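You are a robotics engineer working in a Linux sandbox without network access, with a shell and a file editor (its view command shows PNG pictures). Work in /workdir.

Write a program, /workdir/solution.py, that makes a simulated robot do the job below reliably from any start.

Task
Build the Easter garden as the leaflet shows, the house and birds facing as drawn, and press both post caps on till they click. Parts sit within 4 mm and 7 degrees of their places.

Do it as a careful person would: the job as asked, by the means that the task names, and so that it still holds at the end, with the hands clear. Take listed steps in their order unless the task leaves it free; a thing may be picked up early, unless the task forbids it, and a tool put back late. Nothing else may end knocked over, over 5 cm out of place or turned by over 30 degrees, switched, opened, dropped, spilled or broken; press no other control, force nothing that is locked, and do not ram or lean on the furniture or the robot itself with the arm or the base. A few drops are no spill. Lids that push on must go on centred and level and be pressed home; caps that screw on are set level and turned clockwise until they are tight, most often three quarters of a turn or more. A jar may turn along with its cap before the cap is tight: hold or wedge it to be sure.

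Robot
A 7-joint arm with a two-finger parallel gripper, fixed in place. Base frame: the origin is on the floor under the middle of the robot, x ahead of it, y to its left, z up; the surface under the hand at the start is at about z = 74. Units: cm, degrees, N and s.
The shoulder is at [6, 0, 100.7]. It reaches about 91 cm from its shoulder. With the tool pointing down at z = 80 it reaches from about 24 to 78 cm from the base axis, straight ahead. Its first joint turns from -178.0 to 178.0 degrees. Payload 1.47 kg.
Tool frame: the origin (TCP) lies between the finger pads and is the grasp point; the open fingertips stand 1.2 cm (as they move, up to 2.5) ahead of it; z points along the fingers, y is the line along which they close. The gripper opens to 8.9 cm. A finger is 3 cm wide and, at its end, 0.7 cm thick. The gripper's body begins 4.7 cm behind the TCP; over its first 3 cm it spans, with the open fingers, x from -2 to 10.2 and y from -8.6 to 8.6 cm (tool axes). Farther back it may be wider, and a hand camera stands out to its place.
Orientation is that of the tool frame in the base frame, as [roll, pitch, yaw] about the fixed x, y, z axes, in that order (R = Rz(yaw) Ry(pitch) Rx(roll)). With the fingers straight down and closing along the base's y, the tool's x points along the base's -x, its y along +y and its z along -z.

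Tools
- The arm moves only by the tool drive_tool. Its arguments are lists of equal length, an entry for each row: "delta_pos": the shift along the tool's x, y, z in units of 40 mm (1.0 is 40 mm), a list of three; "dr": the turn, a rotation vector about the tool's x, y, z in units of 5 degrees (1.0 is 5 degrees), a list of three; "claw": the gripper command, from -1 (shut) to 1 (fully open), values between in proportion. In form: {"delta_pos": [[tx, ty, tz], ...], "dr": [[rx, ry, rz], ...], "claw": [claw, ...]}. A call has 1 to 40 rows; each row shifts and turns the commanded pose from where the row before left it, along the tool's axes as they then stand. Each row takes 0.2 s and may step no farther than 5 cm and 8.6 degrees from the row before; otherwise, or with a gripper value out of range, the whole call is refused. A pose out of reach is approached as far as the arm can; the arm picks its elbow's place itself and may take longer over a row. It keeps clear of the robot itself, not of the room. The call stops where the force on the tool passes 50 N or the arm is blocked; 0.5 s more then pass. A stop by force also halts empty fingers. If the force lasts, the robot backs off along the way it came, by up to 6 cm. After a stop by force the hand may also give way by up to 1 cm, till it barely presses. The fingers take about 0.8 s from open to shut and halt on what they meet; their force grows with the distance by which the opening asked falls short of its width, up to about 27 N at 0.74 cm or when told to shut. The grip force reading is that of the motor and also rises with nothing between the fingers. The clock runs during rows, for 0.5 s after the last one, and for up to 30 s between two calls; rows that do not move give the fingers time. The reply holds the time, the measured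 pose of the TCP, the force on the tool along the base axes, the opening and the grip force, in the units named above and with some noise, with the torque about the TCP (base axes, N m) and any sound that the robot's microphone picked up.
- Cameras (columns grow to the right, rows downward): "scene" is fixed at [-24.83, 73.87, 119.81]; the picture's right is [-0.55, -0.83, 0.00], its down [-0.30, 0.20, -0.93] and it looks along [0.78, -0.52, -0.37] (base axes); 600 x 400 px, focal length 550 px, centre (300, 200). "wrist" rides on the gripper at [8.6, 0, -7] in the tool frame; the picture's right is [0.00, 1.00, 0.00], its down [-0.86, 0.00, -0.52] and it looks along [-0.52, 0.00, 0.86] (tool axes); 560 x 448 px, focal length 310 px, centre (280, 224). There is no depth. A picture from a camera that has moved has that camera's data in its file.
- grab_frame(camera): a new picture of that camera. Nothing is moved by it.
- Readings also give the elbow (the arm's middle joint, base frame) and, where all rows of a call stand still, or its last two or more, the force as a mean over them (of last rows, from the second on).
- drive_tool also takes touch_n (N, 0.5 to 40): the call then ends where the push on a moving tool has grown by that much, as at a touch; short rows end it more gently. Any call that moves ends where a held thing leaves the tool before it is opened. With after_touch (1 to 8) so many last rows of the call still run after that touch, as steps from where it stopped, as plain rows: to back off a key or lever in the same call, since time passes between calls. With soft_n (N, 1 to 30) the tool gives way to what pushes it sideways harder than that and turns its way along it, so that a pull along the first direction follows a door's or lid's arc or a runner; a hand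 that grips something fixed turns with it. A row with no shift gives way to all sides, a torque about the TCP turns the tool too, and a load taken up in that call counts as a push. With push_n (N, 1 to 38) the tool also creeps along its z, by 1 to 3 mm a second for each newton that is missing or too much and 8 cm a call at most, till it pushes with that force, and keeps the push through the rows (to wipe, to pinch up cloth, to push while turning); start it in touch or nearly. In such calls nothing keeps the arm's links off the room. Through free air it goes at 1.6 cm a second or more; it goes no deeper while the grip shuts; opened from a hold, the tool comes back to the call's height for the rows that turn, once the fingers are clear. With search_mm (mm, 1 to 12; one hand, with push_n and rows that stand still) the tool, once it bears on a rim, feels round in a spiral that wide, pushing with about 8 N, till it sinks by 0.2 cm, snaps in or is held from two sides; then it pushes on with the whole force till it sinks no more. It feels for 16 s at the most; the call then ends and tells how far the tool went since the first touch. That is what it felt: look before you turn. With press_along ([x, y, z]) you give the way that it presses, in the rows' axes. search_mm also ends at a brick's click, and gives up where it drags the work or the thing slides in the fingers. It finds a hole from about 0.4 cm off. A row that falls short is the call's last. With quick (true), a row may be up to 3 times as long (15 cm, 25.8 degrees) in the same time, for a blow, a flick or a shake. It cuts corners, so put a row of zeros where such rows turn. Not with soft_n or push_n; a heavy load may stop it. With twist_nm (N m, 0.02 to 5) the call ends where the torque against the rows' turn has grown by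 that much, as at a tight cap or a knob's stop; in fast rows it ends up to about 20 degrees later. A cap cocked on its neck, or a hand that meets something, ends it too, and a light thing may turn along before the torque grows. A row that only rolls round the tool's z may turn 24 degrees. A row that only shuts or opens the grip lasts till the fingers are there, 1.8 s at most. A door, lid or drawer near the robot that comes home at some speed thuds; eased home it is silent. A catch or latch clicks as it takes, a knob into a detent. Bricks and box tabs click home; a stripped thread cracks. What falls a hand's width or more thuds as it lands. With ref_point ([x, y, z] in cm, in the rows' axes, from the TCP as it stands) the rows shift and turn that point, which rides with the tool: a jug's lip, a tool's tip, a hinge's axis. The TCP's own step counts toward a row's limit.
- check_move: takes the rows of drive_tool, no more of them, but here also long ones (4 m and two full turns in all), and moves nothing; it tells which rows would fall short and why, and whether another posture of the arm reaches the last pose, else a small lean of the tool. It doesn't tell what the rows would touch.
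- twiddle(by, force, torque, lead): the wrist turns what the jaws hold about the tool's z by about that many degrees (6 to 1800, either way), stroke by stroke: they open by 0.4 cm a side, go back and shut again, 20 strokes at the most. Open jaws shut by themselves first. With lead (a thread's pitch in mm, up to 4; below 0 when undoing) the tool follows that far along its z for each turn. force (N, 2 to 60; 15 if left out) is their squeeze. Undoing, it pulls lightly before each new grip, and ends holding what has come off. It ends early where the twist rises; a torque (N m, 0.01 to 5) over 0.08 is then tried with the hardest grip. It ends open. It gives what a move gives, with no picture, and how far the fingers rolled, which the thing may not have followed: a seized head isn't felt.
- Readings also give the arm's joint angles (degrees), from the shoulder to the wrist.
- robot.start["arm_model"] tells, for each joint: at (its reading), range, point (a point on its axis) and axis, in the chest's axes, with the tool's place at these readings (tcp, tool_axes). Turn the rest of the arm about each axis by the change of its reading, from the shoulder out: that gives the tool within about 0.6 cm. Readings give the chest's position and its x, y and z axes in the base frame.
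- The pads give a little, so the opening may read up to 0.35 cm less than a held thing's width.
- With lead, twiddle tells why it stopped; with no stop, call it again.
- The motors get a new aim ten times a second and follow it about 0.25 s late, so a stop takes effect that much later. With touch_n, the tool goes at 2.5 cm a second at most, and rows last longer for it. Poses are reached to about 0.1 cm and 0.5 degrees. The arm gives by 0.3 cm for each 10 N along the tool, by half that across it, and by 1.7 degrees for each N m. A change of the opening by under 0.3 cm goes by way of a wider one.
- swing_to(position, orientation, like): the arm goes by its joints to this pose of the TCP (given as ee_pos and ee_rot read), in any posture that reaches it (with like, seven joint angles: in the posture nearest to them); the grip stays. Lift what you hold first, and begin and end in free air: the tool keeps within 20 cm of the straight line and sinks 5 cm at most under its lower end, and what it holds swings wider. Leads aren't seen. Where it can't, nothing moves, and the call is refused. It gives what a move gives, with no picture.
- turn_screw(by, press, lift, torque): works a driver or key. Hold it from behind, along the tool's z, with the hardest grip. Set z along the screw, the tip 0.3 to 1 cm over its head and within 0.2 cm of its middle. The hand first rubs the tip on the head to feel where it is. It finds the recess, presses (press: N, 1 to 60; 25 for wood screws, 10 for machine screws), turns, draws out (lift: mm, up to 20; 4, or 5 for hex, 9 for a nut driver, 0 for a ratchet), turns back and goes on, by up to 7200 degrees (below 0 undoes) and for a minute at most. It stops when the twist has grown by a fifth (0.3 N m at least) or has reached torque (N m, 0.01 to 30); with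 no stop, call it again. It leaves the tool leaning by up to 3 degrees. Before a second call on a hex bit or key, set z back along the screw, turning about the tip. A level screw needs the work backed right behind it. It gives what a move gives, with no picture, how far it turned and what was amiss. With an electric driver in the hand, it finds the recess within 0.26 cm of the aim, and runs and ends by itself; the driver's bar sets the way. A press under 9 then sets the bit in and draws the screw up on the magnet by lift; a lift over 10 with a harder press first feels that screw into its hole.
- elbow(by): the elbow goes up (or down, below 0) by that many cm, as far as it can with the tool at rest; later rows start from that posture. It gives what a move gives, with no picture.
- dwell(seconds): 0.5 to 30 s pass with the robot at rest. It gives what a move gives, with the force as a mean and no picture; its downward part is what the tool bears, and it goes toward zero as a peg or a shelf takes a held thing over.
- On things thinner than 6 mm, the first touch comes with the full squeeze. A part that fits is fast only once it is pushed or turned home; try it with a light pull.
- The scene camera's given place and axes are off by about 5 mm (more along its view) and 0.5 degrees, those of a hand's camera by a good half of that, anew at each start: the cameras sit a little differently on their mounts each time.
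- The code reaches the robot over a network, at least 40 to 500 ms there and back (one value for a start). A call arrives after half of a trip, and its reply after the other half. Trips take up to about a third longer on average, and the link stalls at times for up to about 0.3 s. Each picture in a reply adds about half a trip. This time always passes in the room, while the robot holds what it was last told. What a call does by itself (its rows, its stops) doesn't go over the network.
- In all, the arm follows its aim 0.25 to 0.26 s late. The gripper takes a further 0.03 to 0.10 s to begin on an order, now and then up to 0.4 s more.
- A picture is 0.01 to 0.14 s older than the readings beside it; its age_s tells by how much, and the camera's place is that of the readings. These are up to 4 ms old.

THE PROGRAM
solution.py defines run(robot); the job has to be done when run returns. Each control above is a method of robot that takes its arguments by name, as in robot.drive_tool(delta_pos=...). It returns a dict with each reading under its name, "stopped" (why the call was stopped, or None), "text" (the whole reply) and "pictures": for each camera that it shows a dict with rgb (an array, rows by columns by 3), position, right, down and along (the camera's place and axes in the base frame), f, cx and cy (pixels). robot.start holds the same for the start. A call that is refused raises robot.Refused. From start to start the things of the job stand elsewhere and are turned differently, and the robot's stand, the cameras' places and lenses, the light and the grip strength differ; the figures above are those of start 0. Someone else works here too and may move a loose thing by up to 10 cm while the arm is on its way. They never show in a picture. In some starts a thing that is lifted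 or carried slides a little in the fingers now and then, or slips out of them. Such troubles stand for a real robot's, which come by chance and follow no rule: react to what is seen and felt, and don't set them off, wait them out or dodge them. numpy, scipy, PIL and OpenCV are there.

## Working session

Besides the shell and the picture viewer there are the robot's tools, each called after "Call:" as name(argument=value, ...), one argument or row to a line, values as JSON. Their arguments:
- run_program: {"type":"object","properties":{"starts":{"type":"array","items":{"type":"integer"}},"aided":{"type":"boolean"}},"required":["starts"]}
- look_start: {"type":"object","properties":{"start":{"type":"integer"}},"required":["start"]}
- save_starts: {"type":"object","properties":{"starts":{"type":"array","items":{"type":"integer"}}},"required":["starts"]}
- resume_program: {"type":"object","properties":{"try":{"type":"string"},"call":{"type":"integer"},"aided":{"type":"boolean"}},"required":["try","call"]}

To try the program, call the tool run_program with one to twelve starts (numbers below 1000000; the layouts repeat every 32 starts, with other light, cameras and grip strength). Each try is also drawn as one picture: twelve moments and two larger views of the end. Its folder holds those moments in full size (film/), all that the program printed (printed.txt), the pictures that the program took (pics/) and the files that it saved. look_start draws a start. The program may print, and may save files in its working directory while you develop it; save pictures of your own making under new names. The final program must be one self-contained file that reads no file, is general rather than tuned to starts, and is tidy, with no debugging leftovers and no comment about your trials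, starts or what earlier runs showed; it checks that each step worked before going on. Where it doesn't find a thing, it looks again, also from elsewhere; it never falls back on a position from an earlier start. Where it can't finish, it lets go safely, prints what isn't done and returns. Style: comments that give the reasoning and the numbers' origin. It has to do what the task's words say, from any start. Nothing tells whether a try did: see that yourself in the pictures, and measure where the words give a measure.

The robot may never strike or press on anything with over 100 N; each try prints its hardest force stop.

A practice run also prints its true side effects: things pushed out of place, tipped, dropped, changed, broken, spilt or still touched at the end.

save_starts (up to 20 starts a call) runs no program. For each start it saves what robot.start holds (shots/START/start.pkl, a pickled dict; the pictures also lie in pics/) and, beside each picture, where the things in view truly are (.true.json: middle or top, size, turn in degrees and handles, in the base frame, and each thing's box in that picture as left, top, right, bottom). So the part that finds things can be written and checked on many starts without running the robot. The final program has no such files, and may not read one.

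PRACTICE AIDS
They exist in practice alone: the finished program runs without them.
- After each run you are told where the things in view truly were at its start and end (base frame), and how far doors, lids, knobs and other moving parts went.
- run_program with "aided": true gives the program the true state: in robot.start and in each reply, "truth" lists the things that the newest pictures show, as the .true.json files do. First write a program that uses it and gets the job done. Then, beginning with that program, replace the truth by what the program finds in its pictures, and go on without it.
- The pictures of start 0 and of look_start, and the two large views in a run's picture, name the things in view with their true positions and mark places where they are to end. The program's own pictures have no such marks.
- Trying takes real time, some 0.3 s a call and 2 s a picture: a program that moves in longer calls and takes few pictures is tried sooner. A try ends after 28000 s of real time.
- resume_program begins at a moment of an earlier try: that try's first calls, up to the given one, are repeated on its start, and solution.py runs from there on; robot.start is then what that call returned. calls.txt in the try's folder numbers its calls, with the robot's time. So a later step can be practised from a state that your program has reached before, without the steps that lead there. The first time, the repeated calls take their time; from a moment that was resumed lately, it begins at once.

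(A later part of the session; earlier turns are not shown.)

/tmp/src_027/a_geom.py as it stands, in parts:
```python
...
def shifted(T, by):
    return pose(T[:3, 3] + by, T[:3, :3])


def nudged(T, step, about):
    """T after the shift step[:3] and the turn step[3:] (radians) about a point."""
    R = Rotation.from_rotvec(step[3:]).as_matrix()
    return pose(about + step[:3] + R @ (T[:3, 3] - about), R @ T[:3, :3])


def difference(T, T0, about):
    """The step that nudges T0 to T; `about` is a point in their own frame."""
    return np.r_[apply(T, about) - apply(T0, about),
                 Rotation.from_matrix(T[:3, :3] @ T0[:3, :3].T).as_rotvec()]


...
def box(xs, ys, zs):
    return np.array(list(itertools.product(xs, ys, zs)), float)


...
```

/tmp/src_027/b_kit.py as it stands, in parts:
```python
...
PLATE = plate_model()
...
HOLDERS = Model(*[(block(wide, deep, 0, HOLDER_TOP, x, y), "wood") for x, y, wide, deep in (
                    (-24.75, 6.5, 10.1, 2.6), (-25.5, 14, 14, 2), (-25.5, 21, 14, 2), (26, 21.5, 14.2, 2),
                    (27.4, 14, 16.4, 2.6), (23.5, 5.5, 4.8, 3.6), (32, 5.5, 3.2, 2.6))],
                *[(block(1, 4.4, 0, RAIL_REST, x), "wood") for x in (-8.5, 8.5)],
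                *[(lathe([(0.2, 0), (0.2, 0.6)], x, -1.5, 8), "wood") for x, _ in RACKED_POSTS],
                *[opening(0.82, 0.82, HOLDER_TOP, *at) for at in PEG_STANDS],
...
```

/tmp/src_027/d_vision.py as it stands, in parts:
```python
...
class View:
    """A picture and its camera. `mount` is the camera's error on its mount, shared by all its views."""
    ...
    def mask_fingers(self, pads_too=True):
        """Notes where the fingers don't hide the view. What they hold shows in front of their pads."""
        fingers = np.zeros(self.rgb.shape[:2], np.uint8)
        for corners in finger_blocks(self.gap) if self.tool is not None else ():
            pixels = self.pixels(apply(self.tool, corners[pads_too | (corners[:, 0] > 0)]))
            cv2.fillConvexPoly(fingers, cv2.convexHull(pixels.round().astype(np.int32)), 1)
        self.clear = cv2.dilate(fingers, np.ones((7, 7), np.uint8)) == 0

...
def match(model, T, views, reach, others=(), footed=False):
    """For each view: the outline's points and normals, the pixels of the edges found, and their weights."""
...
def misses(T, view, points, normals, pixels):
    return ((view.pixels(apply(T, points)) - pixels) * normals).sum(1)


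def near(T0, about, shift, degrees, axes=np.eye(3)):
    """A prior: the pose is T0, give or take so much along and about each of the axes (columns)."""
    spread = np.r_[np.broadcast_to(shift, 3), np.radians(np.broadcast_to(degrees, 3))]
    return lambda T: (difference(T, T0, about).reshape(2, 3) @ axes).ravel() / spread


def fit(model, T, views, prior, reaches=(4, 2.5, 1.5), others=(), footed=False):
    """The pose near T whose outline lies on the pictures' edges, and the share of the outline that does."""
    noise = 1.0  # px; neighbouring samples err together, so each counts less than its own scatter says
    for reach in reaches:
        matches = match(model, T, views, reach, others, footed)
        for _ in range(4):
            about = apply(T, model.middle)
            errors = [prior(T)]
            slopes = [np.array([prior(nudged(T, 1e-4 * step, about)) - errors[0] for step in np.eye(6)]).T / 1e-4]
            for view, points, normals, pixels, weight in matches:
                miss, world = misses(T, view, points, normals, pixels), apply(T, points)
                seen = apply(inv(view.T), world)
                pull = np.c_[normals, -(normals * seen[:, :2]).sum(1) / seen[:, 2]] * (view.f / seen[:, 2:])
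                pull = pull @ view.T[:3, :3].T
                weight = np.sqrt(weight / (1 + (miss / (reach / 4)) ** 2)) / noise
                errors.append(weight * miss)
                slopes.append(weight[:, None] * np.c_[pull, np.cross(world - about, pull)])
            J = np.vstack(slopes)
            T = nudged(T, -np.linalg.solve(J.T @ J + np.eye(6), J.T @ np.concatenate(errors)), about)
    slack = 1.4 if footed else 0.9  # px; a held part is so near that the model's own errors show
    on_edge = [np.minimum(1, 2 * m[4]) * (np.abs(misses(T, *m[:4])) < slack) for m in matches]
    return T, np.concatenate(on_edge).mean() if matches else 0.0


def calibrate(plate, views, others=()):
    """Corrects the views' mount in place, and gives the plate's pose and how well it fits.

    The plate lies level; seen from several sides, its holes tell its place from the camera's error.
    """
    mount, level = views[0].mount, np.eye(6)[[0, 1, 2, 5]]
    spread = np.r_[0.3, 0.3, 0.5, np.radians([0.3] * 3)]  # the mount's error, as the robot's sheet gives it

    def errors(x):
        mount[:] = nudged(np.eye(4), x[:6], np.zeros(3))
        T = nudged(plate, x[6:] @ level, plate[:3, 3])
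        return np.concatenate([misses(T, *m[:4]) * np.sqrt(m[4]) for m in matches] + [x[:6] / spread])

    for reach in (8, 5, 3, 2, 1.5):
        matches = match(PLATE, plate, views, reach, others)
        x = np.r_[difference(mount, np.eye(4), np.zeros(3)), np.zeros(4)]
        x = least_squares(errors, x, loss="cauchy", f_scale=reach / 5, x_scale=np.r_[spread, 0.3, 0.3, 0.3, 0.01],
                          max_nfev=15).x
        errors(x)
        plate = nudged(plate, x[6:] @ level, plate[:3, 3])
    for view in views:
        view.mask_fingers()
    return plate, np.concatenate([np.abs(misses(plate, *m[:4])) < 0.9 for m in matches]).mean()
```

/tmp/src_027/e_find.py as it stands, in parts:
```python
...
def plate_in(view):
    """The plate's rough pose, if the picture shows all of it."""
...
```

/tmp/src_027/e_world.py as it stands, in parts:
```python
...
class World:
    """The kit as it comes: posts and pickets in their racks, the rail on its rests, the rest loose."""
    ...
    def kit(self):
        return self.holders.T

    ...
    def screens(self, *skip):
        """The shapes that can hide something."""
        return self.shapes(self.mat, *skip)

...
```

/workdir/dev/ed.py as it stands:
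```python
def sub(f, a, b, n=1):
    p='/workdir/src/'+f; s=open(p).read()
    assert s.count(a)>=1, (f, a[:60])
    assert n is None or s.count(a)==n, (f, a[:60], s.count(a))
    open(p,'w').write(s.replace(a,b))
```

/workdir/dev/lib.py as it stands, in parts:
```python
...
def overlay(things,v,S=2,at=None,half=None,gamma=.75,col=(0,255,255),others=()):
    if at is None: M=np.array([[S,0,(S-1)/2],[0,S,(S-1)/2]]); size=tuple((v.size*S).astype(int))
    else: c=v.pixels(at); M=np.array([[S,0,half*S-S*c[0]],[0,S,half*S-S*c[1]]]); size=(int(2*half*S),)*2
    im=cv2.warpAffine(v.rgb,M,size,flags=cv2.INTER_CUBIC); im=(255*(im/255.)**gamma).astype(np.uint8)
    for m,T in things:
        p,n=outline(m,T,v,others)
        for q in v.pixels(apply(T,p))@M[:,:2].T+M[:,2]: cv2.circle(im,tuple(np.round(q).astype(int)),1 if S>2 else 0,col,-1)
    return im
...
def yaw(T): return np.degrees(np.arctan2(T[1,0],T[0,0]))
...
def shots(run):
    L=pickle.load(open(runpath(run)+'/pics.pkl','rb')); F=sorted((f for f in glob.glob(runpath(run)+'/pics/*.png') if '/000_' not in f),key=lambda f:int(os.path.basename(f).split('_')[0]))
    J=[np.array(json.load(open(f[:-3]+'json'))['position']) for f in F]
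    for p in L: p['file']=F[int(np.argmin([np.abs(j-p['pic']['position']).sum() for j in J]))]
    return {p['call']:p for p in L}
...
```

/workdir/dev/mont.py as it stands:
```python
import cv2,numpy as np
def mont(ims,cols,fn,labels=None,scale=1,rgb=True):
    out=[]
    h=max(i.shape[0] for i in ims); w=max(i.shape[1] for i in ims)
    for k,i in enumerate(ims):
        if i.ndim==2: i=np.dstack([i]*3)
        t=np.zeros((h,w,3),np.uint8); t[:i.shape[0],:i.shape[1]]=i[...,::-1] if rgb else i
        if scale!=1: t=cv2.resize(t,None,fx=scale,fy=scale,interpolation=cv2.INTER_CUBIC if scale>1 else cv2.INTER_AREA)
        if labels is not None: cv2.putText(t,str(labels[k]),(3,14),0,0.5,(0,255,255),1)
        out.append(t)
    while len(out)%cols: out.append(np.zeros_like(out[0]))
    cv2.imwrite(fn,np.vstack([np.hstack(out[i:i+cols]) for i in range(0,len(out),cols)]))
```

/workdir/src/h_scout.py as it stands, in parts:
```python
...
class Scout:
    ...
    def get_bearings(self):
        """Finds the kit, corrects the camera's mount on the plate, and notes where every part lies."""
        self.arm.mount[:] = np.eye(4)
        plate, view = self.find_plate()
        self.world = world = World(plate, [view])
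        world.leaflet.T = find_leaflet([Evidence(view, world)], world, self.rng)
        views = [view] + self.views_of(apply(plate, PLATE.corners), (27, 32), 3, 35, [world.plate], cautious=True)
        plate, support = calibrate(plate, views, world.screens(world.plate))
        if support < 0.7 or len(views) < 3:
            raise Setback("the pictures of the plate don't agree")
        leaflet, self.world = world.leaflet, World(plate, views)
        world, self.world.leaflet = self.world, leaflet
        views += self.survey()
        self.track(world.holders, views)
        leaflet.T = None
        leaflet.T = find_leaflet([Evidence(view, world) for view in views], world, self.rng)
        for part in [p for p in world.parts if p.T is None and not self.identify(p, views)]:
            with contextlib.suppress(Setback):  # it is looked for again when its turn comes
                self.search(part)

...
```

```bash
cd /workdir/dev; cat > t75.py <<'E'
from lib import *
def calviews(run):
    P=shots(run); mount=np.eye(4); out=[]; rest=[]
    for k in sorted(P):
        p=P[k]
        if p['cam']!='wrist': continue
        if k>26: break
        v=View(dict(p['pic'],rgb=cv2.imread(p['file'])[...,::-1]),mount,p['T'],p['gap']); v.call=k
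        (out if np.allclose(p['mount'],np.eye(4)) else rest).append(v)
        if not np.allclose(p['mount'],np.eye(4)): m=p['mount']
    return out[-4:],rest,m
def show(m): e=difference(m,np.eye(4),np.zeros(3)); return np.r_[e[:3],np.degrees(e[3:])].round(2)
if __name__=='__main__':
    run=sys.argv[1]; vs,rest,m=calviews(run); print([v.call for v in vs],[v.call for v in rest],show(m))
    plate=plate_in(vs[0]); print(plate[:3,3],yaw(plate))
    ims=[overlay([(PLATE,plate)],v,1) for v in vs]
    W=World(plate,[vs[0]])
    plate,s=calibrate(plate,vs,W.screens(W.plate)); print(plate[:3,3],yaw(plate),s,show(vs[0].mount))
    for v in vs:
        mt=match(PLATE,plate,[v],1.5,W.screens(W.plate))[0]; print(v.call,len(mt[1]),(np.abs(misses(plate,*mt[:4]))<.9).mean(),(np.minimum(1,2*mt[4])*(np.abs(misses(plate,*mt[:4]))<.9)).mean())
    ims+=[overlay([(PLATE,plate)],v,1) for v in vs]
    mont(ims,4,'../v/a.png',[str(v.call) for v in vs]*2)
E
OMP_NUM_THREADS=1 python3 -W ignore t75.py 27s32
```

```text
[3, 6, 8, 10] [12, 14, 16, 18, 20, 22, 24] [-0.28 -0.25 -0.03 -0.11 -0.15  0.06]
[52.054 34.846 74.872] -45.18066106956967
[52.017 35.208 74.509] -45.28664736729116 0.8577186618299073 [-0.28 -0.25 -0.03 -0.11 -0.15  0.06]
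3 481 0.9147609147609148 0.9136313
6 768 0.98046875 0.9657095
8 563 0.7904085257548845 0.16492666
10 672 0.7797619047619048 0.39482716
```

View /workdir/v/a.png

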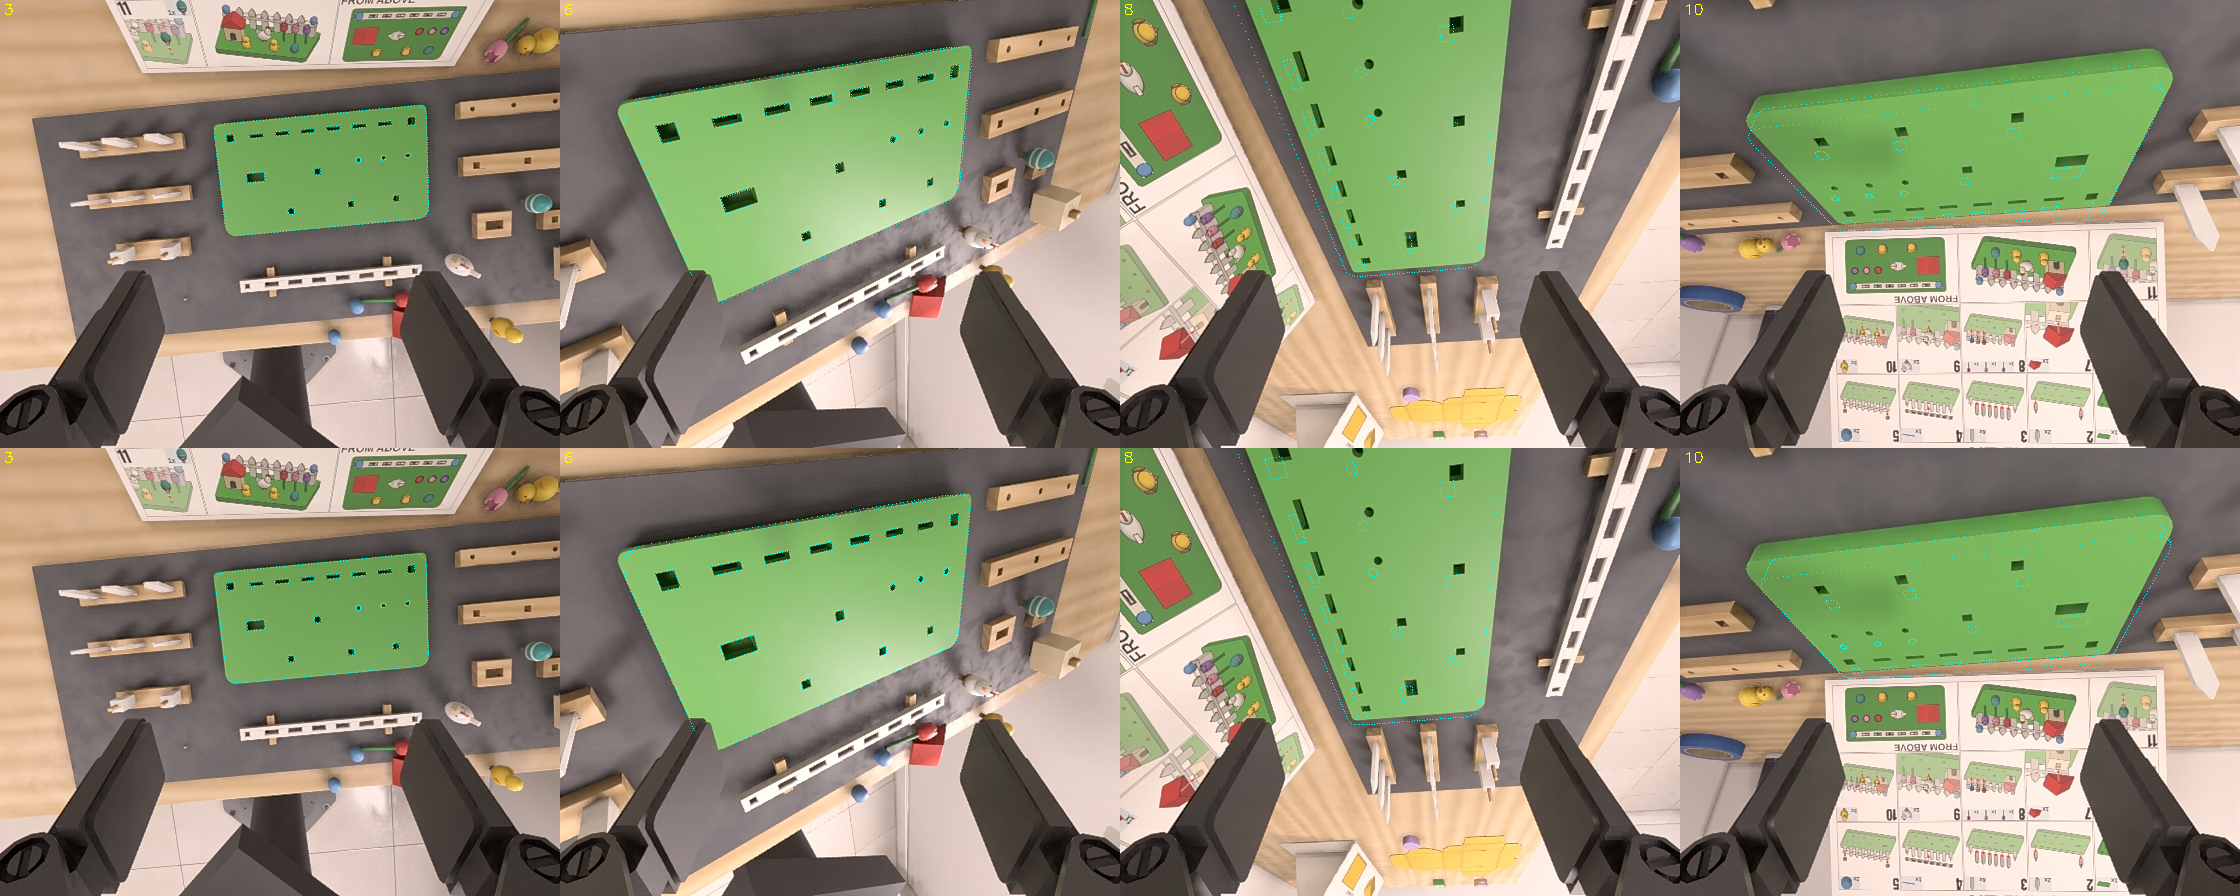

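```bash
cd /workdir/dev; cat > /tmp/e.py <<'E'
from ed import sub
sub('d_vision.py','''def near(T0, about''','''def on_edges(T, matches, slack=0.9):
    """The share of the outline that lies within `slack` px of plain edges."""
    on_edge = [np.minimum(1, 2 * m[4]) * (np.abs(misses(T, *m[:4])) < slack) for m in matches]
    return np.concatenate(on_edge).mean() if matches else 0.0


def near(T0, about''')
sub('d_vision.py','''    slack = 1.4 if footed else 0.9  # px; a held part is so near that the model's own errors show
    on_edge = [np.minimum(1, 2 * m[4]) * (np.abs(misses(T, *m[:4])) < slack) for m in matches]
    return T, np.concatenate(on_edge).mean() if matches else 0.0
''','''    return T, on_edges(T, matches, 1.4 if footed else 0.9)  # a held part is so near that the model's own errors show
''')
sub('d_vision.py','''and gives the plate's pose and how well it fits.
''','''and gives the plate's pose and how well each view fits it.
''')
sub('d_vision.py','''    def errors(x):
        mount[:]''','''    def alone(view):
        """That error puts the plate up to 2 cm off, another way in each view, and so out of the edges' reach."""
        best, support = plate, 0.0
        for by in sorted(box(*[np.arange(-1.6, 1.7, 0.8)] * 2, (0,)), key=np.linalg.norm):
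            T = shifted(plate, by)
            best, support = max((best, support), fit(PLATE, T, [view], near(T, PLATE.middle, 1, 1), (8, 5, 3, 2), others),
                                key=lambda f: f[1])
            if support > 0.8:
                break
        return best

    def errors(x):
        mount[:]''')
sub('d_vision.py','''    for reach in (8, 5, 3, 2, 1.5):
        matches = match(PLATE, plate, views, reach, others)
        x =''','''    matches = [m for view in views for m in match(PLATE, alone(view), [view], 2, others)]
    for tolerance, reach in ((8, 4), (0.8, 2.5), (0.5, 1.5), (0.3, 1.5)):  # px
        x =''')
sub('d_vision.py','''loss="cauchy", f_scale=reach / 5, x_scale''','''loss="cauchy", f_scale=tolerance, x_scale''')
sub('d_vision.py','''        plate = nudged(plate, x[6:] @ level, plate[:3, 3])
    for view in views:
        view.mask_fingers()
    return plate, np.concatenate([np.abs(misses(plate, *m[:4])) < 0.9 for m in matches]).mean()
''','''        plate = nudged(plate, x[6:] @ level, plate[:3, 3])
        matches = match(PLATE, plate, views, reach, others)
    for view in views:
        view.mask_fingers()
    return plate, [on_edges(plate, [m]) for m in matches]
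''')
E
PYTHONPATH=. python3 /tmp/e.py
cat > t76.py <<'E'
from t75 import *
runs=sorted(glob.glob('/workdir/runs/0*/pics.pkl'))[int(sys.argv[1])::2]
for r in runs:
    d=os.path.basename(os.path.dirname(r)); run=f"{int(d[:3])}s{d.split('start')[1]}"
    try:
        vs,rest,m=calviews(run)
        if len(vs)<4: continue
    except Exception as e: continue
    t=time.time(); plate=plate_in(vs[0])
    if plate is None: print(run,'no plate',[v.call for v in vs]); continue
    W=World(plate,[vs[0]])
    plate,s=calibrate(plate,vs,W.screens(W.plate)); t=time.time()-t
    W=World(plate,vs); 
    T,hs=fit(HOLDERS,W.kit,rest,near(W.kit,HOLDERS.middle,(.3,.3,.01),(.01,.01,1.5)),(7,4,2.5,1.5),W.screens(W.holders))
    print(run,W.kit[:3,3].round(2),np.round(s,2),show(vs[0].mount),'was',(show(m)-show(vs[0].mount)).round(2),f'hold {hs:.2f}',difference(T,W.kit,HOLDERS.middle)[:2].round(2),f'{t:.1f}s',flush=True)
E
export OMP_NUM_THREADS=1; (python3 -W ignore t76.py 0 > /tmp/o0 2>&1 &  python3 -W ignore t76.py 1 > /tmp/o1 2>&1; wait); cat /tmp/o0 /tmp/o1 | sed 's/  */ /g'
```

```text
11s10 [ 30.98 -12.04 74.63] [0.95 0.97 0.99 0.83] [-0.33 -0.1 0.46 -0.09 0.08 0.17] was [0. 0. 0. 0. 0. 0.] hold 0.83 [-0. 0.03] 1.2s
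13s0 [41.02 24.06 74.63] [1. 0.97 1. 0.98] [-0.26 0.19 0.06 0.31 0.11 0.1 ] was [0. 0. 0. 0. 0. 0.] hold 0.98 [-0.02 -0.04] 0.5s
13s11 [33.92 24.06 74.61] [0.99 0.97 1. 0.97] [-0.1 -0.08 0.07 0.15 0.11 0.2 ] was [0. 0. 0. 0. 0. 0.] hold 0.96 [-0.01 -0. ] 0.5s
13s2 [30.46 27.59 74.57] [1. 0.98 1. 0.96] [-0.17 0.17 -0.08 -0.22 0.09 -0.18] was [0. 0. 0. 0. 0. 0.] hold 0.93 [-0.03 0.01] 0.7s
13s4 [ 36.05 -17.06 74.71] [0.98 0.99 0.99 0.94] [-0.18 0.32 -0.62 0.08 0.08 0.02] was [0. 0. 0. 0. 0. 0.] hold 0.89 [-0.03 -0.03] 0.6s
13s6 [33.92 24.01 74.63] [0.98 0.95 1. 0.94] [-0.03 0.39 0.16 -0.03 -0.03 -0.44] was [0. 0. 0. 0. 0. 0.] hold 0.95 [-0.04 -0.02] 0.6s
13s8 [37.47 20.52 74.66] [0.94 0.89 0.98 0.97] [-0.05 0.19 0.56 0.13 -0.05 0.24] was [ 0. 0. 0. 0. 0. -0.01] hold 0.91 [0.04 0. ] 0.7s
14s10 [ 30.97 -12.02 74.7 ] [0.95 0.97 0.99 0.83] [-0.38 -0.01 0.41 -0.02 0.14 0.23] was [0. 0. 0. 0. 0. 0.] hold 0.88 [-0.06 0. ] 1.2s
15s4 [ 36.05 -17.03 74.68] [1. 1. 0.95 0.95] [-0.16 0.34 -0.6 0.1 0.04 0.14] was [0. 0. 0. 0. 0. 0.] hold 0.93 [-0.03 -0.02] 0.6s
16s4 [ 36.06 -16.97 74.58] [0.99 0.99 0.99 0.94] [-0.06 0.34 -0.5 0.2 -0.11 0.27] was [ 0. 0. 0. 0. 0. -0.01] hold 0.95 [ 0.02 -0.03] 0.6s
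17s6 [33.91 24.01 74.64] [0.98 0.96 1. 0.94] [-0.03 0.4 0.15 -0.03 -0.02 -0.42] was [0. 0. 0. 0. 0. 0.01] hold 0.96 [-0.05 -0.02] 0.8s
18s0 [41.01 24.06 74.64] [0.99 0.97 1. 0.96] [-0.24 0.2 0.05 0.32 0.07 0.1 ] was [0. 0. 0. 0. 0. 0.] hold 0.98 [-0.02 -0.05] 0.7s
19s1 [ 35.94 -16.94 74.59] [1. 0.99 1. 0.93] [ 0.27 -0.27 -0.11 0.15 0.23 0.05] was [0. 0. 0. 0. 0. 0.] hold 0.90 [-0.02 -0.01] 1.2s
20s13 [40.98 24.02 74.57] [0.99 0.96 1. 0.92] [ 0.01 0.06 0.15 -0.1 0.1 -0.6 ] was [0. 0. 0. 0. 0. 0.] hold 0.90 [0. 0.03] 0.7s
20s3 [35.99 -6.94 74.62] [0.98 0.93 0.91 0.87] [-0.02 -0.07 -0.03 0.21 -0.2 0.47] was [0. 0. 0. 0. 0. 0.] hold 0.92 [-0. 0.01] 0.6s
21s10 [ 30.98 -12.02 74.61] [0.97 0.95 0.98 0.84] [-0.31 -0.06 0.48 -0.03 0.04 0.27] was [0. 0. 0. 0. 0.01 0. ] hold 0.89 [-0.04 0.01] 1.3s
21s12 [40.94 24.06 74.64] [0.95 0.9 1. 0.92] [ 0.12 -0.14 -0.04 0.28 -0.14 0.09] was [ 0. 0. 0. 0. 0. -0.01] hold 0.81 [0.05 0.01] 0.6s
21s16 [23.3 34.69 74.6 ] [1. 0.98 1. 0.99] [ 0.09 -0.24 0.06 -0.42 0.15 -0.32] was [ 0. 0. 0. 0. 0. -0.01] hold 0.98 [-0.01 -0.02] 0.6s
25s17 [33.94 31.13 74.6 ] [0.99 0.97 1. 0.95] [-0.01 -0.08 0.57 -0.08 0.04 0.26] was [0. 0. 0. 0. 0. 0.] hold 0.96 [ 0.01 -0.01] 0.6s
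25s19 [33.91 31.13 74.72] [0.99 0.97 0.98 0.9 ] [-0.13 -0.02 0.01 -0.19 -0.38 -0.17] was [ 0. 0. 0. 0. -0.01 0.01] hold 0.88 [ 0.09 -0.08] 0.7s
25s21 [33.93 31.13 74.6 ] [0.99 0.96 1. 0.95] [-0.1 0.02 -0.64 -0.34 -0.15 0.27] was [0. 0. 0. 0. 0. 0.01] hold 0.95 [-0. 0.03] 0.6s
26s18 [41. 24.06 74.58] [0.96 0.92 0.97 0.83] [-0.14 0.26 -0.04 -0.22 0.12 0.28] was [-0.01 -0.01 0. 0. 0. 0.03] hold 0.90 [0.1 0. ] 1.0s
27s32 [40.98 24.04 74.63] [0.99 0.97 1. 0.96] [-0.03 0.35 0.24 -0.15 -0.09 -0.09] was [-0.25 -0.6 -0.27 0.04 -0.06 0.15] hold 0.98 [0.01 0. ] 0.7s
27s34 [30.38 27.54 74.55] [0.99 0.98 1. 0.97] [-0.1 -0.02 0.04 0.12 -0.12 -0.52] was [0. 0. 0. 0. 0. 0.01] hold 0.96 [-0.02 0. ] 0.6s
27s38 [33.97 24.08 74.59] [0.95 0.93 0.99 0.97] [-0.02 0.13 -0.07 -0.25 0. -0.07] was [0. 0. 0. 0. 0. 0.] hold 0.90 [-0.03 -0.01] 0.6s
12s10 [ 30.97 -12.04 74.64] [0.96 0.99 1. 0.84] [-0.34 -0.05 0.45 -0.02 0.09 0.26] was [0. 0. 0. 0. 0. 0.] hold 0.89 [0.02 0.04] 1.1s
13s1 [ 35.94 -16.95 74.6 ] [1. 0.97 0.99 0.93] [ 0.26 -0.26 -0.12 0.14 0.24 0.02] was [0. 0. 0. 0. 0. 0.] hold 0.91 [-0.04 0. ] 0.9s
13s12 [40.99 24.04 74.62] [0.96 0.9 1. 0.93] [ 0.09 -0.15 -0.01 0.29 -0.06 -0. ] was [0. 0. 0. 0. 0. 0.] hold 0.84 [ 0.04 -0.02] 0.5s
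13s3 [35.99 -6.94 74.65] [0.98 0.93 0.94 0.86] [ 0.02 -0.05 -0.05 0.21 -0.23 0.46] was [ 0. -0.01 0. 0. 0. 0. ] hold 0.94 [-0.01 0.02] 0.5s
13s5 [ 36.03 -17. 74.62] [0.97 0.93 0.99 0.91] [ 0.01 0.18 -0.34 0.08 -0.03 -0.06] was [0. 0. 0. 0. 0.01 0. ] hold 0.93 [-0.05 0.02] 0.5s
13s7 [33.95 24.03 74.55] [0.98 0.96 1. 0.95] [-0.08 -0.05 -0.01 -0.04 0.18 -0.13] was [ 0. 0. 0. 0. 0. -0.01] hold 0.95 [ 0.01 -0.01] 0.5s
13s9 [44.57 27.62 74.54] [0.99 0.98 1. 0.91] [-0.05 0.04 0.16 -0.26 -0.14 -0.32] was [0. 0. 0. 0. 0. 0.] hold 0.94 [0.02 0. ] 0.5s
14s2 [30.45 27.59 74.58] [1. 0.97 1. 0.97] [-0.16 0.2 -0.09 -0.2 0.09 -0.18] was [0. 0. 0. 0. 0. 0.] hold 0.90 [-0.01 -0.01] 0.6s
15s7 [33.96 24.01 74.59] [0.98 0.96 1. 0.96] [-0.09 -0.02 -0.04 -0.02 0.22 -0.23] was [0. 0. 0. 0. 0. 0.] hold 0.96 [-0.01 0. ] 0.7s
16s7 [33.94 24.03 74.59] [0.98 0.95 1. 0.96] [-0.06 -0.02 -0.04 -0.01 0.16 -0.16] was [0. 0. 0. 0. 0. 0.] hold 0.95 [0.01 0. ] 0.6s
17s9 [44.55 27.6 74.56] [0.99 0.98 1. 0.9 ] [-0.1 0.05 0.14 -0.27 -0.07 -0.29] was [0. 0.01 0. 0. 0. 0. ] hold 0.94 [0.04 0.03] 0.6s
18s4 [ 36.06 -17. 74.65] [0.99 1. 0.99 0.95] [-0.15 0.35 -0.56 0.15 -0. 0.23] was [ 0. -0.01 0. 0. -0.01 0. ] hold 0.97 [-0.03 -0.02] 0.6s
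19s2 [30.45 27.59 74.58] [0.99 0.97 1. 0.97] [-0.16 0.19 -0.09 -0.21 0.08 -0.18] was [0. 0. 0. 0. 0. 0.] hold 0.95 [-0.02 0. ] 0.8s
20s14 [30.98 -6.97 74.7 ] [0.99 0.97 0.99 0.94] [ 0.16 0.01 -0.26 -0.17 -0.36 0.07] was [0. 0. 0. 0. 0. 0.] hold 0.93 [-0.01 0.02] 0.6s
20s5 [ 36. -17.02 74.67] [0.96 0.92 0.99 0.92] [-0.05 0.21 -0.39 0.07 0.04 -0.12] was [ 0.01 0. 0. -0.01 0. 0. ] hold 0.85 [-0.06 -0.01] 0.6s
21s11 [33.93 24.06 74.6 ] [0.99 0.97 1. 0.97] [-0.11 -0.1 0.07 0.12 0.12 0.18] was [0. 0. 0. 0. 0. 0.] hold 0.96 [-0.02 -0.01] 0.6s
21s15 [35.97 -7.01 74.62] [0.9 0.98 0.99 0.94] [ 0.02 -0.04 -0.44 -0.16 -0.2 -0.31] was [0. 0. 0. 0. 0. 0.] hold 0.96 [-0.01 -0. ] 0.6s
21s8 [37.43 20.54 74.68] [0.94 0.89 0.98 0.96] [-0.02 0.26 0.55 0.17 -0.1 0.24] was [0. 0. 0. 0. 0. 0.] hold 0.88 [0.07 0.01] 0.7s
25s18 [41.04 24.06 74.56] [0.96 0.93 0.95 0.83] [-0.18 0.24 -0.02 -0.23 0.18 0.26] was [0. 0. 0. 0. 0. 0.01] hold 0.90 [0.05 0. ] 1.1s
25s20 [ 35.96 -21.9 74.65] [0.96 0.92 1. 0.89] [-0.03 0.19 0.3 0.11 -0.12 0.29] was [0. 0. 0. 0. 0. 0.] hold 0.74 [-0.02 -0.02] 2.4s
25s22 [ 31.02 -17.01 74.62] [0.99 0.94 1. 0.97] [-0.2 0.02 0.5 0.17 0.04 0.02] was [0. 0. 0. 0. 0. 0.] hold 0.96 [-0. -0.02] 1.2s
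26s23 [ 36.01 -17. 74.73] [0.99 0.97 1. 0.95] [-0.32 -0.01 0.37 0.55 0.05 -0.3 ] was [ 0. -0.01 0. 0. 0. 0. ] hold 0.91 [-0.04 -0.02] 0.9s
27s33 [ 35.96 -16.96 74.61] [0.99 0.97 0.98 0.97] [-0.03 0.17 -0.71 -0.12 -0.13 0.22] was [0. 0. 0. 0. 0. 0.] hold 0.94 [ 0.02 -0.01] 0.5s
27s36 [ 35.99 -16.95 74.73] [0.98 0.97 0.97 0.93] [ 0.22 0.13 -0.35 0.01 -0.07 -0.08] was [ 0. 0.01 0. 0. -0.01 0. ] hold 0.96 [-0.01 0.06] 0.6s
27s39 [33.89 24.03 74.59] [0.93 0.94 0.99 0.91] [ 0.05 -0.08 -0.17 0.04 0.01 0.22] was [0. 0. 0. 0. 0. 0.] hold 0.93 [-0.01 -0.04] 0.7s
```

```bash
cd /workdir/dev; cat > /tmp/e.py <<'E'
from ed import sub
sub('h_scout.py','''        plate, support = calibrate(plate, views, world.screens(world.plate))
        if support < 0.7 or len(views) < 3:
''','''        plate, supports = calibrate(plate, views, world.screens(world.plate))
        if len(supports) < 3 or min(supports) < 0.6:
''')
sub('d_vision.py','''            best, support = max((best, support), fit(PLATE, T, [view], near(T, PLATE.middle, 1, 1), (8, 5, 3, 2), others),
                                key=lambda f: f[1])
''','''            fitted = fit(PLATE, T, [view], near(T, PLATE.middle, 1, 1), (8, 5, 3, 2), others)
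            best, support = max((best, support), fitted, key=lambda f: f[1])
''')
E
PYTHONPATH=. python3 /tmp/e.py; cd ..; cat src/i_fit.py
```

```text
# ---------------------------------------------------------------------------------------------
# Picking up, setting in and pressing home
# ---------------------------------------------------------------------------------------------

# How far a held part's heading may be off, and how far off it still goes in (degrees). The rail's
# ends and a peg's corners have 0.1 cm to spare; flat pads square the other parts well enough.
HEADING = {RAIL: (0.3, 0.5), HEN: (2, 5), CHICK: (3, 5), EGG: (8, 5)}


class Fitter(Scout):
    """Carries out single moves, checking each stage by touch and by eye."""

    LIGHT = 3.5  # N; enough for a hole's chamfer to lead the foot in, too little to tip the part in the fingers
    FIRM = 10.0  # N; once the hole holds the foot
    HOME = 0.2  # cm that a part may stand proud, half of what the task allows

    def pick(self, part, move, views):
        arm, relief = self.arm, self.world.relief()
        self.open_to(move.opening, relief)
        self.travel(approach_to(part.T @ move.tool), relief)
        self.last_look(part, views)
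        tool = part.T @ move.tool
        arm.line(along_tool(tool, -3.0), step=1.0, touch_n=4)
        if not arm.stopped:
            arm.line(tool, step=0.5, touch_n=4)
        if np.linalg.norm(arm.T[:3, 3] - tool[:3, 3]) < 0.35:
            arm.set_gap(0)
            # The pads give by up to 0.35 cm; in a rough pinch the part may turn a narrower side to them.
            if (0.25 if move.rough else move.width - 0.45) < arm.gap < move.width + 0.25:
                # The fingers have centred the part; along the pads it is where they found it.
                self.held = self.gripped = pose(apply(inv(arm.T), tool[:3, 3]) * [1, 0, 1]) @ inv(move.tool)
                self.part, self.lay, self.grip = part, part.T, arm.gap
                part.T, part.carrier, part.fetched = None, None, move.seat.carrier is self.world.mat
                arm.rise(1.5, step=0.4)
                return self.check_grip()
            arm.set_gap(max(move.opening, arm.gap + 0.5))
        part.carrier = None
        part.shunned.append(tool)
        self.withdraw()
        raise Setback("the fingers didn't get it")

    def last_look(self, part, views):
        """Someone may have moved the part while the arm was on its way."""
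        world, model, view = self.world, part.model, self.arm.look()
        if part.carrier:
            self.track(part.carrier, [view])
        others = world.screens(part)
        guesses = [part.T]
        if part.carrier and model is not RAIL:  # the holders' wide holes let a part lean
            guesses += [part.T @ pose(R=turn(axis, a)) for axis in (X_AXIS, Y_AXIS) for a in (3, -3)]
        fits = [fit(model, T, [view], near(T, model.middle, (0.2, 0.2, 0.02), (1, 1, 3)), others=others)
                for T in guesses]
        T, support = max(fits, key=lambda f: f[1] + 0.1 * (f is fits[0]))
        shift, turned = differ(model, T, part.T)
        if support < 0.5 or shift > (0.4 if part.carrier else 0.2) or turned > 8:
            part.carrier = None
            raise Setback("it isn't where it was")
        if views:
            T, _ = fit(model, part.T, views + [view], near(part.T, model.middle, 0.1, 1), (1.5,), others)
        part.T = T

    def check_grip(self):
        if self.arm.gap < 0.5 * self.grip:
            self.part.lost_at = np.r_[self.arm.T[:2, 3], self.world.kit[2, 3] + 1]
            self.part.fetched, self.part = False, None
            raise Setback("it slipped out of the fingers")

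    def withdraw(self):
        self.arm.line(along_tool(self.arm.aim, -3.0), step=0.75)
        self.arm.rise(3)

    def regard(self, carrier, felt=False):
        """One picture tells how the part sits in the fingers, and where the carrier below it is."""
        self.check_grip()
        view = self.arm.look()
        self.held = in_fingers(self.part.model, self.held, self.gripped, view, self.world.screens(), felt, self.rng)
        return carrier is self.world.mat or self.track(carrier, [view])

    def place(self, move):
        """Takes the held part to one of the move's seats and lets go of it there. Gives that seat."""
        arm, world = self.arm, self.world
        if move.rough:  # how it hangs isn't known, so it gets 2 cm more room and is set down by touch alone
            relief = world.relief()
            self.travel(shifted(raised(relief, move.seat.T @ move.tool, self.load()), 2 * UP), relief, 2)
            self.set_down(move.seat)
            self.let_go(move.opening)
            return move.seat
        for _ in range(4):
            relief = world.relief()
            self.travel(raised(relief, move.seat.T @ inv(self.held), self.load()), relief)
            if not self.regard(move.seat.carrier):
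                if move.seat.carrier is not world.plate:
                    raise Setback("the holder doesn't show")
                self.refind_plate()
                continue
            if np.abs(apply(move.tool @ self.held, self.part.model.corners) - self.part.model.corners).max() > 0.3:
                move = self.replan(move, relief)
            above = raised(relief, move.seat.T @ inv(self.held), self.load())
            if turn_size(above[:3, :3], arm.aim[:3, :3]) < 25 and np.linalg.norm(above[:2, 3] - arm.aim[:2, 3]) < 4:
                arm.line(above)
                if (self.insert if move.seat.depth else self.set_down)(move.seat):
                    self.let_go(move.opening, move.seat)
                    return move.seat
        raise Setback("it doesn't come to rest over its place")

    def replan(self, move, relief):
        """With the part as it really sits in the fingers, another of the seats may suit the hand better."""
        now = (self.arm.T @ self.held)[:3, :3]
        nearby = [Seat(s.carrier, s.on_carrier, s.depth, s.cost + turn_size(s.T[:3, :3], now) / 30) for s in move.seats]
        grasp = Grasps([inv(self.held)], [move.width], [move.opening], [0.0])
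        move = plan_move(grasp, None, nearby, relief, self.router)
        if move is None:
            raise Setback("it sits too badly in the fingers")
        return move

    def over(self, seat, height, off=(0, 0, 0)):
        """The tool's pose with the part so high over its seat, and off by (x, y, degrees) in the seat's frame."""
        return shifted(seat.T @ pose((*off[:2], 0), turn(UP, off[2])) @ inv(self.held), height * UP)

    def proud(self, seat):
        return (self.arm.T @ self.held)[2, 3] - seat.T[2, 3]

    def set_down(self, seat):
        self.arm.line(self.over(seat, 0.7), step=0.5, touch_n=4)
        if not self.arm.stopped:
            self.arm.line(self.over(seat, -0.8), step=0.1, touch_n=2)
        self.check_grip()
        return True

    def insert(self, seat):
        """From straight above, gets the part into its seat, with a new look and a wider search each time round.

        Gives False if the part has turned so far in the fingers that the hand's room must be checked anew.
        """
        arm = self.arm
        for breadth in (1, 1.5, 2.5):
            arm.line(self.over(seat, seat.depth + 1.2), step=0.5, touch_n=4)  # so high, foot and hole show apart
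            if arm.stopped:
                arm.rise(1.0)
            self.regard(seat.carrier, felt=breadth > 1)
            if turn_size(self.over(seat, 0)[:3, :3], arm.aim[:3, :3]) > 12:
                return False
            if self.feel_in(seat, breadth):
                return True
        arm.rise(1.5)
        raise Setback("it didn't go in")

    def feel_in(self, seat, breadth):
        """Dabs the foot at the hole, each time where the misses so far leave the best odds. Tells whether it went in.

        A hole takes the foot only from 0.1 cm off, and the joints' friction lets the arm stray by
        as much. Sliding the foot over the rim instead would tip the part or drag the loose plate.
        """
        arm, rng, model = self.arm, self.rng, self.part.model
        doubt, slack = HEADING.get(model, (0, 360))
        sight = unit(seat.T[:3, 3] - apply(self.over(seat, 0), CAMERA_PLACE))
        # Guesses at the picture's error. It tells distance worst, and such an error shows in the touches' height.
        errors = rng.standard_t(3, (4000, 3)) * (0.06, 0.06, 0.05)
        errors += 0.1 * rng.standard_t(3, (4000, 1)) * (sight @ seat.T[:3, :3])
        guesses, lifts = breadth * np.c_[errors[:, :2], doubt * rng.standard_t(3, len(errors))], breadth * errors[:, 2]
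        guesses[0], odds = 0, np.ones(len(guesses))
        guesses[:, 2] = guesses[:, 2].clip(-20, 20)  # farther round, the hand might meet a neighbour

        def takes(feet, window, degrees=slack):
            return np.exp(-0.5 * (((feet[:, None] - guesses) / (window, window, degrees)) ** 2).sum(-1))

        chances, rim, jams = takes(guesses[:400], 0.08), seat.depth - 0.06, 0
        # So far in, it can be let go; over the holders the fingers may touch down first, and it drops the rest.
        enough = seat.depth - 0.35 if seat.carrier is self.world.holders else min(seat.depth - 0.5, 0.7)
        for _ in range(8):
            guess = guesses[(chances @ odds).argmax()]
            arm.line(self.over(seat, seat.depth + 0.3, guess), step=0.3, touch_n=self.LIGHT)
            height = self.sink(seat, self.LIGHT)
            if height < self.HOME + 0.1:
                return True
            amiss = seat.depth - height
            if model is not RAIL and abs(amiss) > 0.22 and (amiss < 0 or not self.held_sideways()):
                self.held = inv(arm.T) @ shifted(arm.T @ self.held, amiss * UP)  # it is on the rim, so it has slid
                return False
            rim = max(rim, height)
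            caught = height < rim - 0.06  # on the hole's chamfer, where a harder push centres it and turns it true
            if caught and self.sink(seat, 2 * self.LIGHT) < enough:
                return True
            foot = inv(seat.T) @ arm.T @ self.held
            foot = np.r_[foot[:2, 3], np.degrees(np.arctan2(foot[1, 0], foot[0, 0]))][None]
            expected = seat.depth + lifts - 0.12 * takes(foot, 0.1, 360)[0]  # the chamfers are 0.12 cm deep
            odds *= (1 - 0.85 * takes(foot, 0.06)[0]) / (1 + ((height - expected) / 0.05) ** 2)
            if caught and model in (HEN, CHICK, EGG):  # centred and still not going in, so its corners may be turned
                odds *= 1 - 0.7 * takes(foot, 0.3)[0]
            if self.proud(seat) < seat.depth - 0.15:
                arm.rise(seat.depth + 0.2 - self.proud(seat), step=0.4)
                jams += 1
            if jams >= 3 * breadth:  # it must be askew in the fingers
                break
        return False

    def sink(self, seat, force):
        """Lowers the part as long as it gains ground. Gives how proud it then stands.

        The arm stops 0.25 s late and takes 30 N a cm, so at 0.2 cm a second it overshoots by 1.5 N.
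        A touch also takes the strain out of the arm, so that the next push starts better centred.
        """
        arm, before = self.arm, min(seat.depth, self.proud(seat))
        arm.rise(before - 0.6 - self.proud(seat), step=0.04, touch_n=force)
        while self.HOME < self.proud(seat) < before - 0.03:
            before = self.proud(seat)
            if arm.stopped and before > 0.6:
                arm.rise(-0.5, step=0.04, touch_n=force)
            else:
                arm.rise(-before - 0.5, step=0.1, touch_n=self.FIRM if before < 0.6 else force)
        self.check_grip()
        return self.proud(seat)

    def held_sideways(self):
        """Whether a hole holds the foot: along the fingers' closing line the part can't give way in them."""
        arm, start = self.arm, self.arm.aim
        arm.line(start @ pose((0, 0.35, 0)), step=0.04, touch_n=2.5)
        held = bool(arm.stopped)
        arm.line(start)
        return held

    def let_go(self, opening, seat=None):
        """A hole takes the part over as the fingers open; on the mat it stays about as it was held."""
        arm, part = self.arm, self.part
        arm.line(arm.T)  # takes the load off, so that nothing springs when the fingers open
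        part.T, part.carrier = (seat.T, seat.carrier) if seat and seat.depth else (arm.T @ self.held, None)
        self.part = None
        arm.set_gap(opening)
        self.withdraw()

    def standing(self, part, seat, views):
        """How high the views show the part over its seat; None if it doesn't stand there."""
        model, others = part.model, self.world.screens(part)
        self.track(seat.carrier, views)
        guesses = [shifted(seat.T, height * UP) for height in np.arange(0, seat.depth, 0.45)]
        fits = [fit(model, T, views, near(T, (0, 0, 0), (0.04, 0.04, 0.2), 2), others=others) for T in guesses]
        T, support = max(fits, key=lambda f: f[1] - 0.1 * abs(f[0][2, 3] - seat.T[2, 3]))
        height = T[2, 3] - seat.T[2, 3]
        shift, turned = differ(model, T, shifted(seat.T, height * UP))
        if support < 0.55 or shift > 0.3 or turned > 5.5:
            return None
        part.T = T
        return height

    def faces_right(self, part, seat):
        """A peg fits its hole in several ways; of these the seat's must suit a close look best."""
        views = self.views_of(apply(seat.T, part.model.corners), (20, 25), 3, 45, [part])
        evidences, others = [Evidence(view, self.world, [part]) for view in views], self.world.screens(part)
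        ways = [Sighting(part.model, seat.T @ pose(R=turn(UP, a)), evidences, others) for a in (0, 90, 180, 270)]
        best = max(ways, key=lambda s: s.merit)
        return turn_size(best.T[:3, :3], seat.T[:3, :3]) < 45

    def press(self, part, force):
        """Presses on the top of a part with the shut fingers."""
        arm, relief = self.arm, self.world.relief()
        points = apply(part.T, part.model.points)
        top = points[points[:, 2] > points[:, 2].max() - 0.1]
        top = np.r_[top[:, :2].mean(0), top[:, 2].max()]
        down = [self.world.plate.T[:3, :3] @ turn(UP, a) @ turn(X_AXIS, 180) for a in range(0, 360, 15)]
        tools = np.array([pose(top + (fingertip(0) + 0.3) * UP, R) for R in down])
        q, good = self.router.postures(relief, tools)
        free = room(relief, tools, 0.0)
        cost = np.where(good & (free >= 0), cramp(free) + strain_of(q) + np.abs(q - arm.q).max(1) / 180, np.inf)
        if not np.isfinite(cost.min()):
            raise Setback("there is no room to press it")
        tool = tools[cost.argmin()]
        self.open_to(0.0, relief)
        self.travel(tool, relief)
        arm.rise(-1.5 - force * Arm.GIVE[2], step=0.15, touch_n=force)
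        arm.line(shifted(tool, 5 * UP))
```

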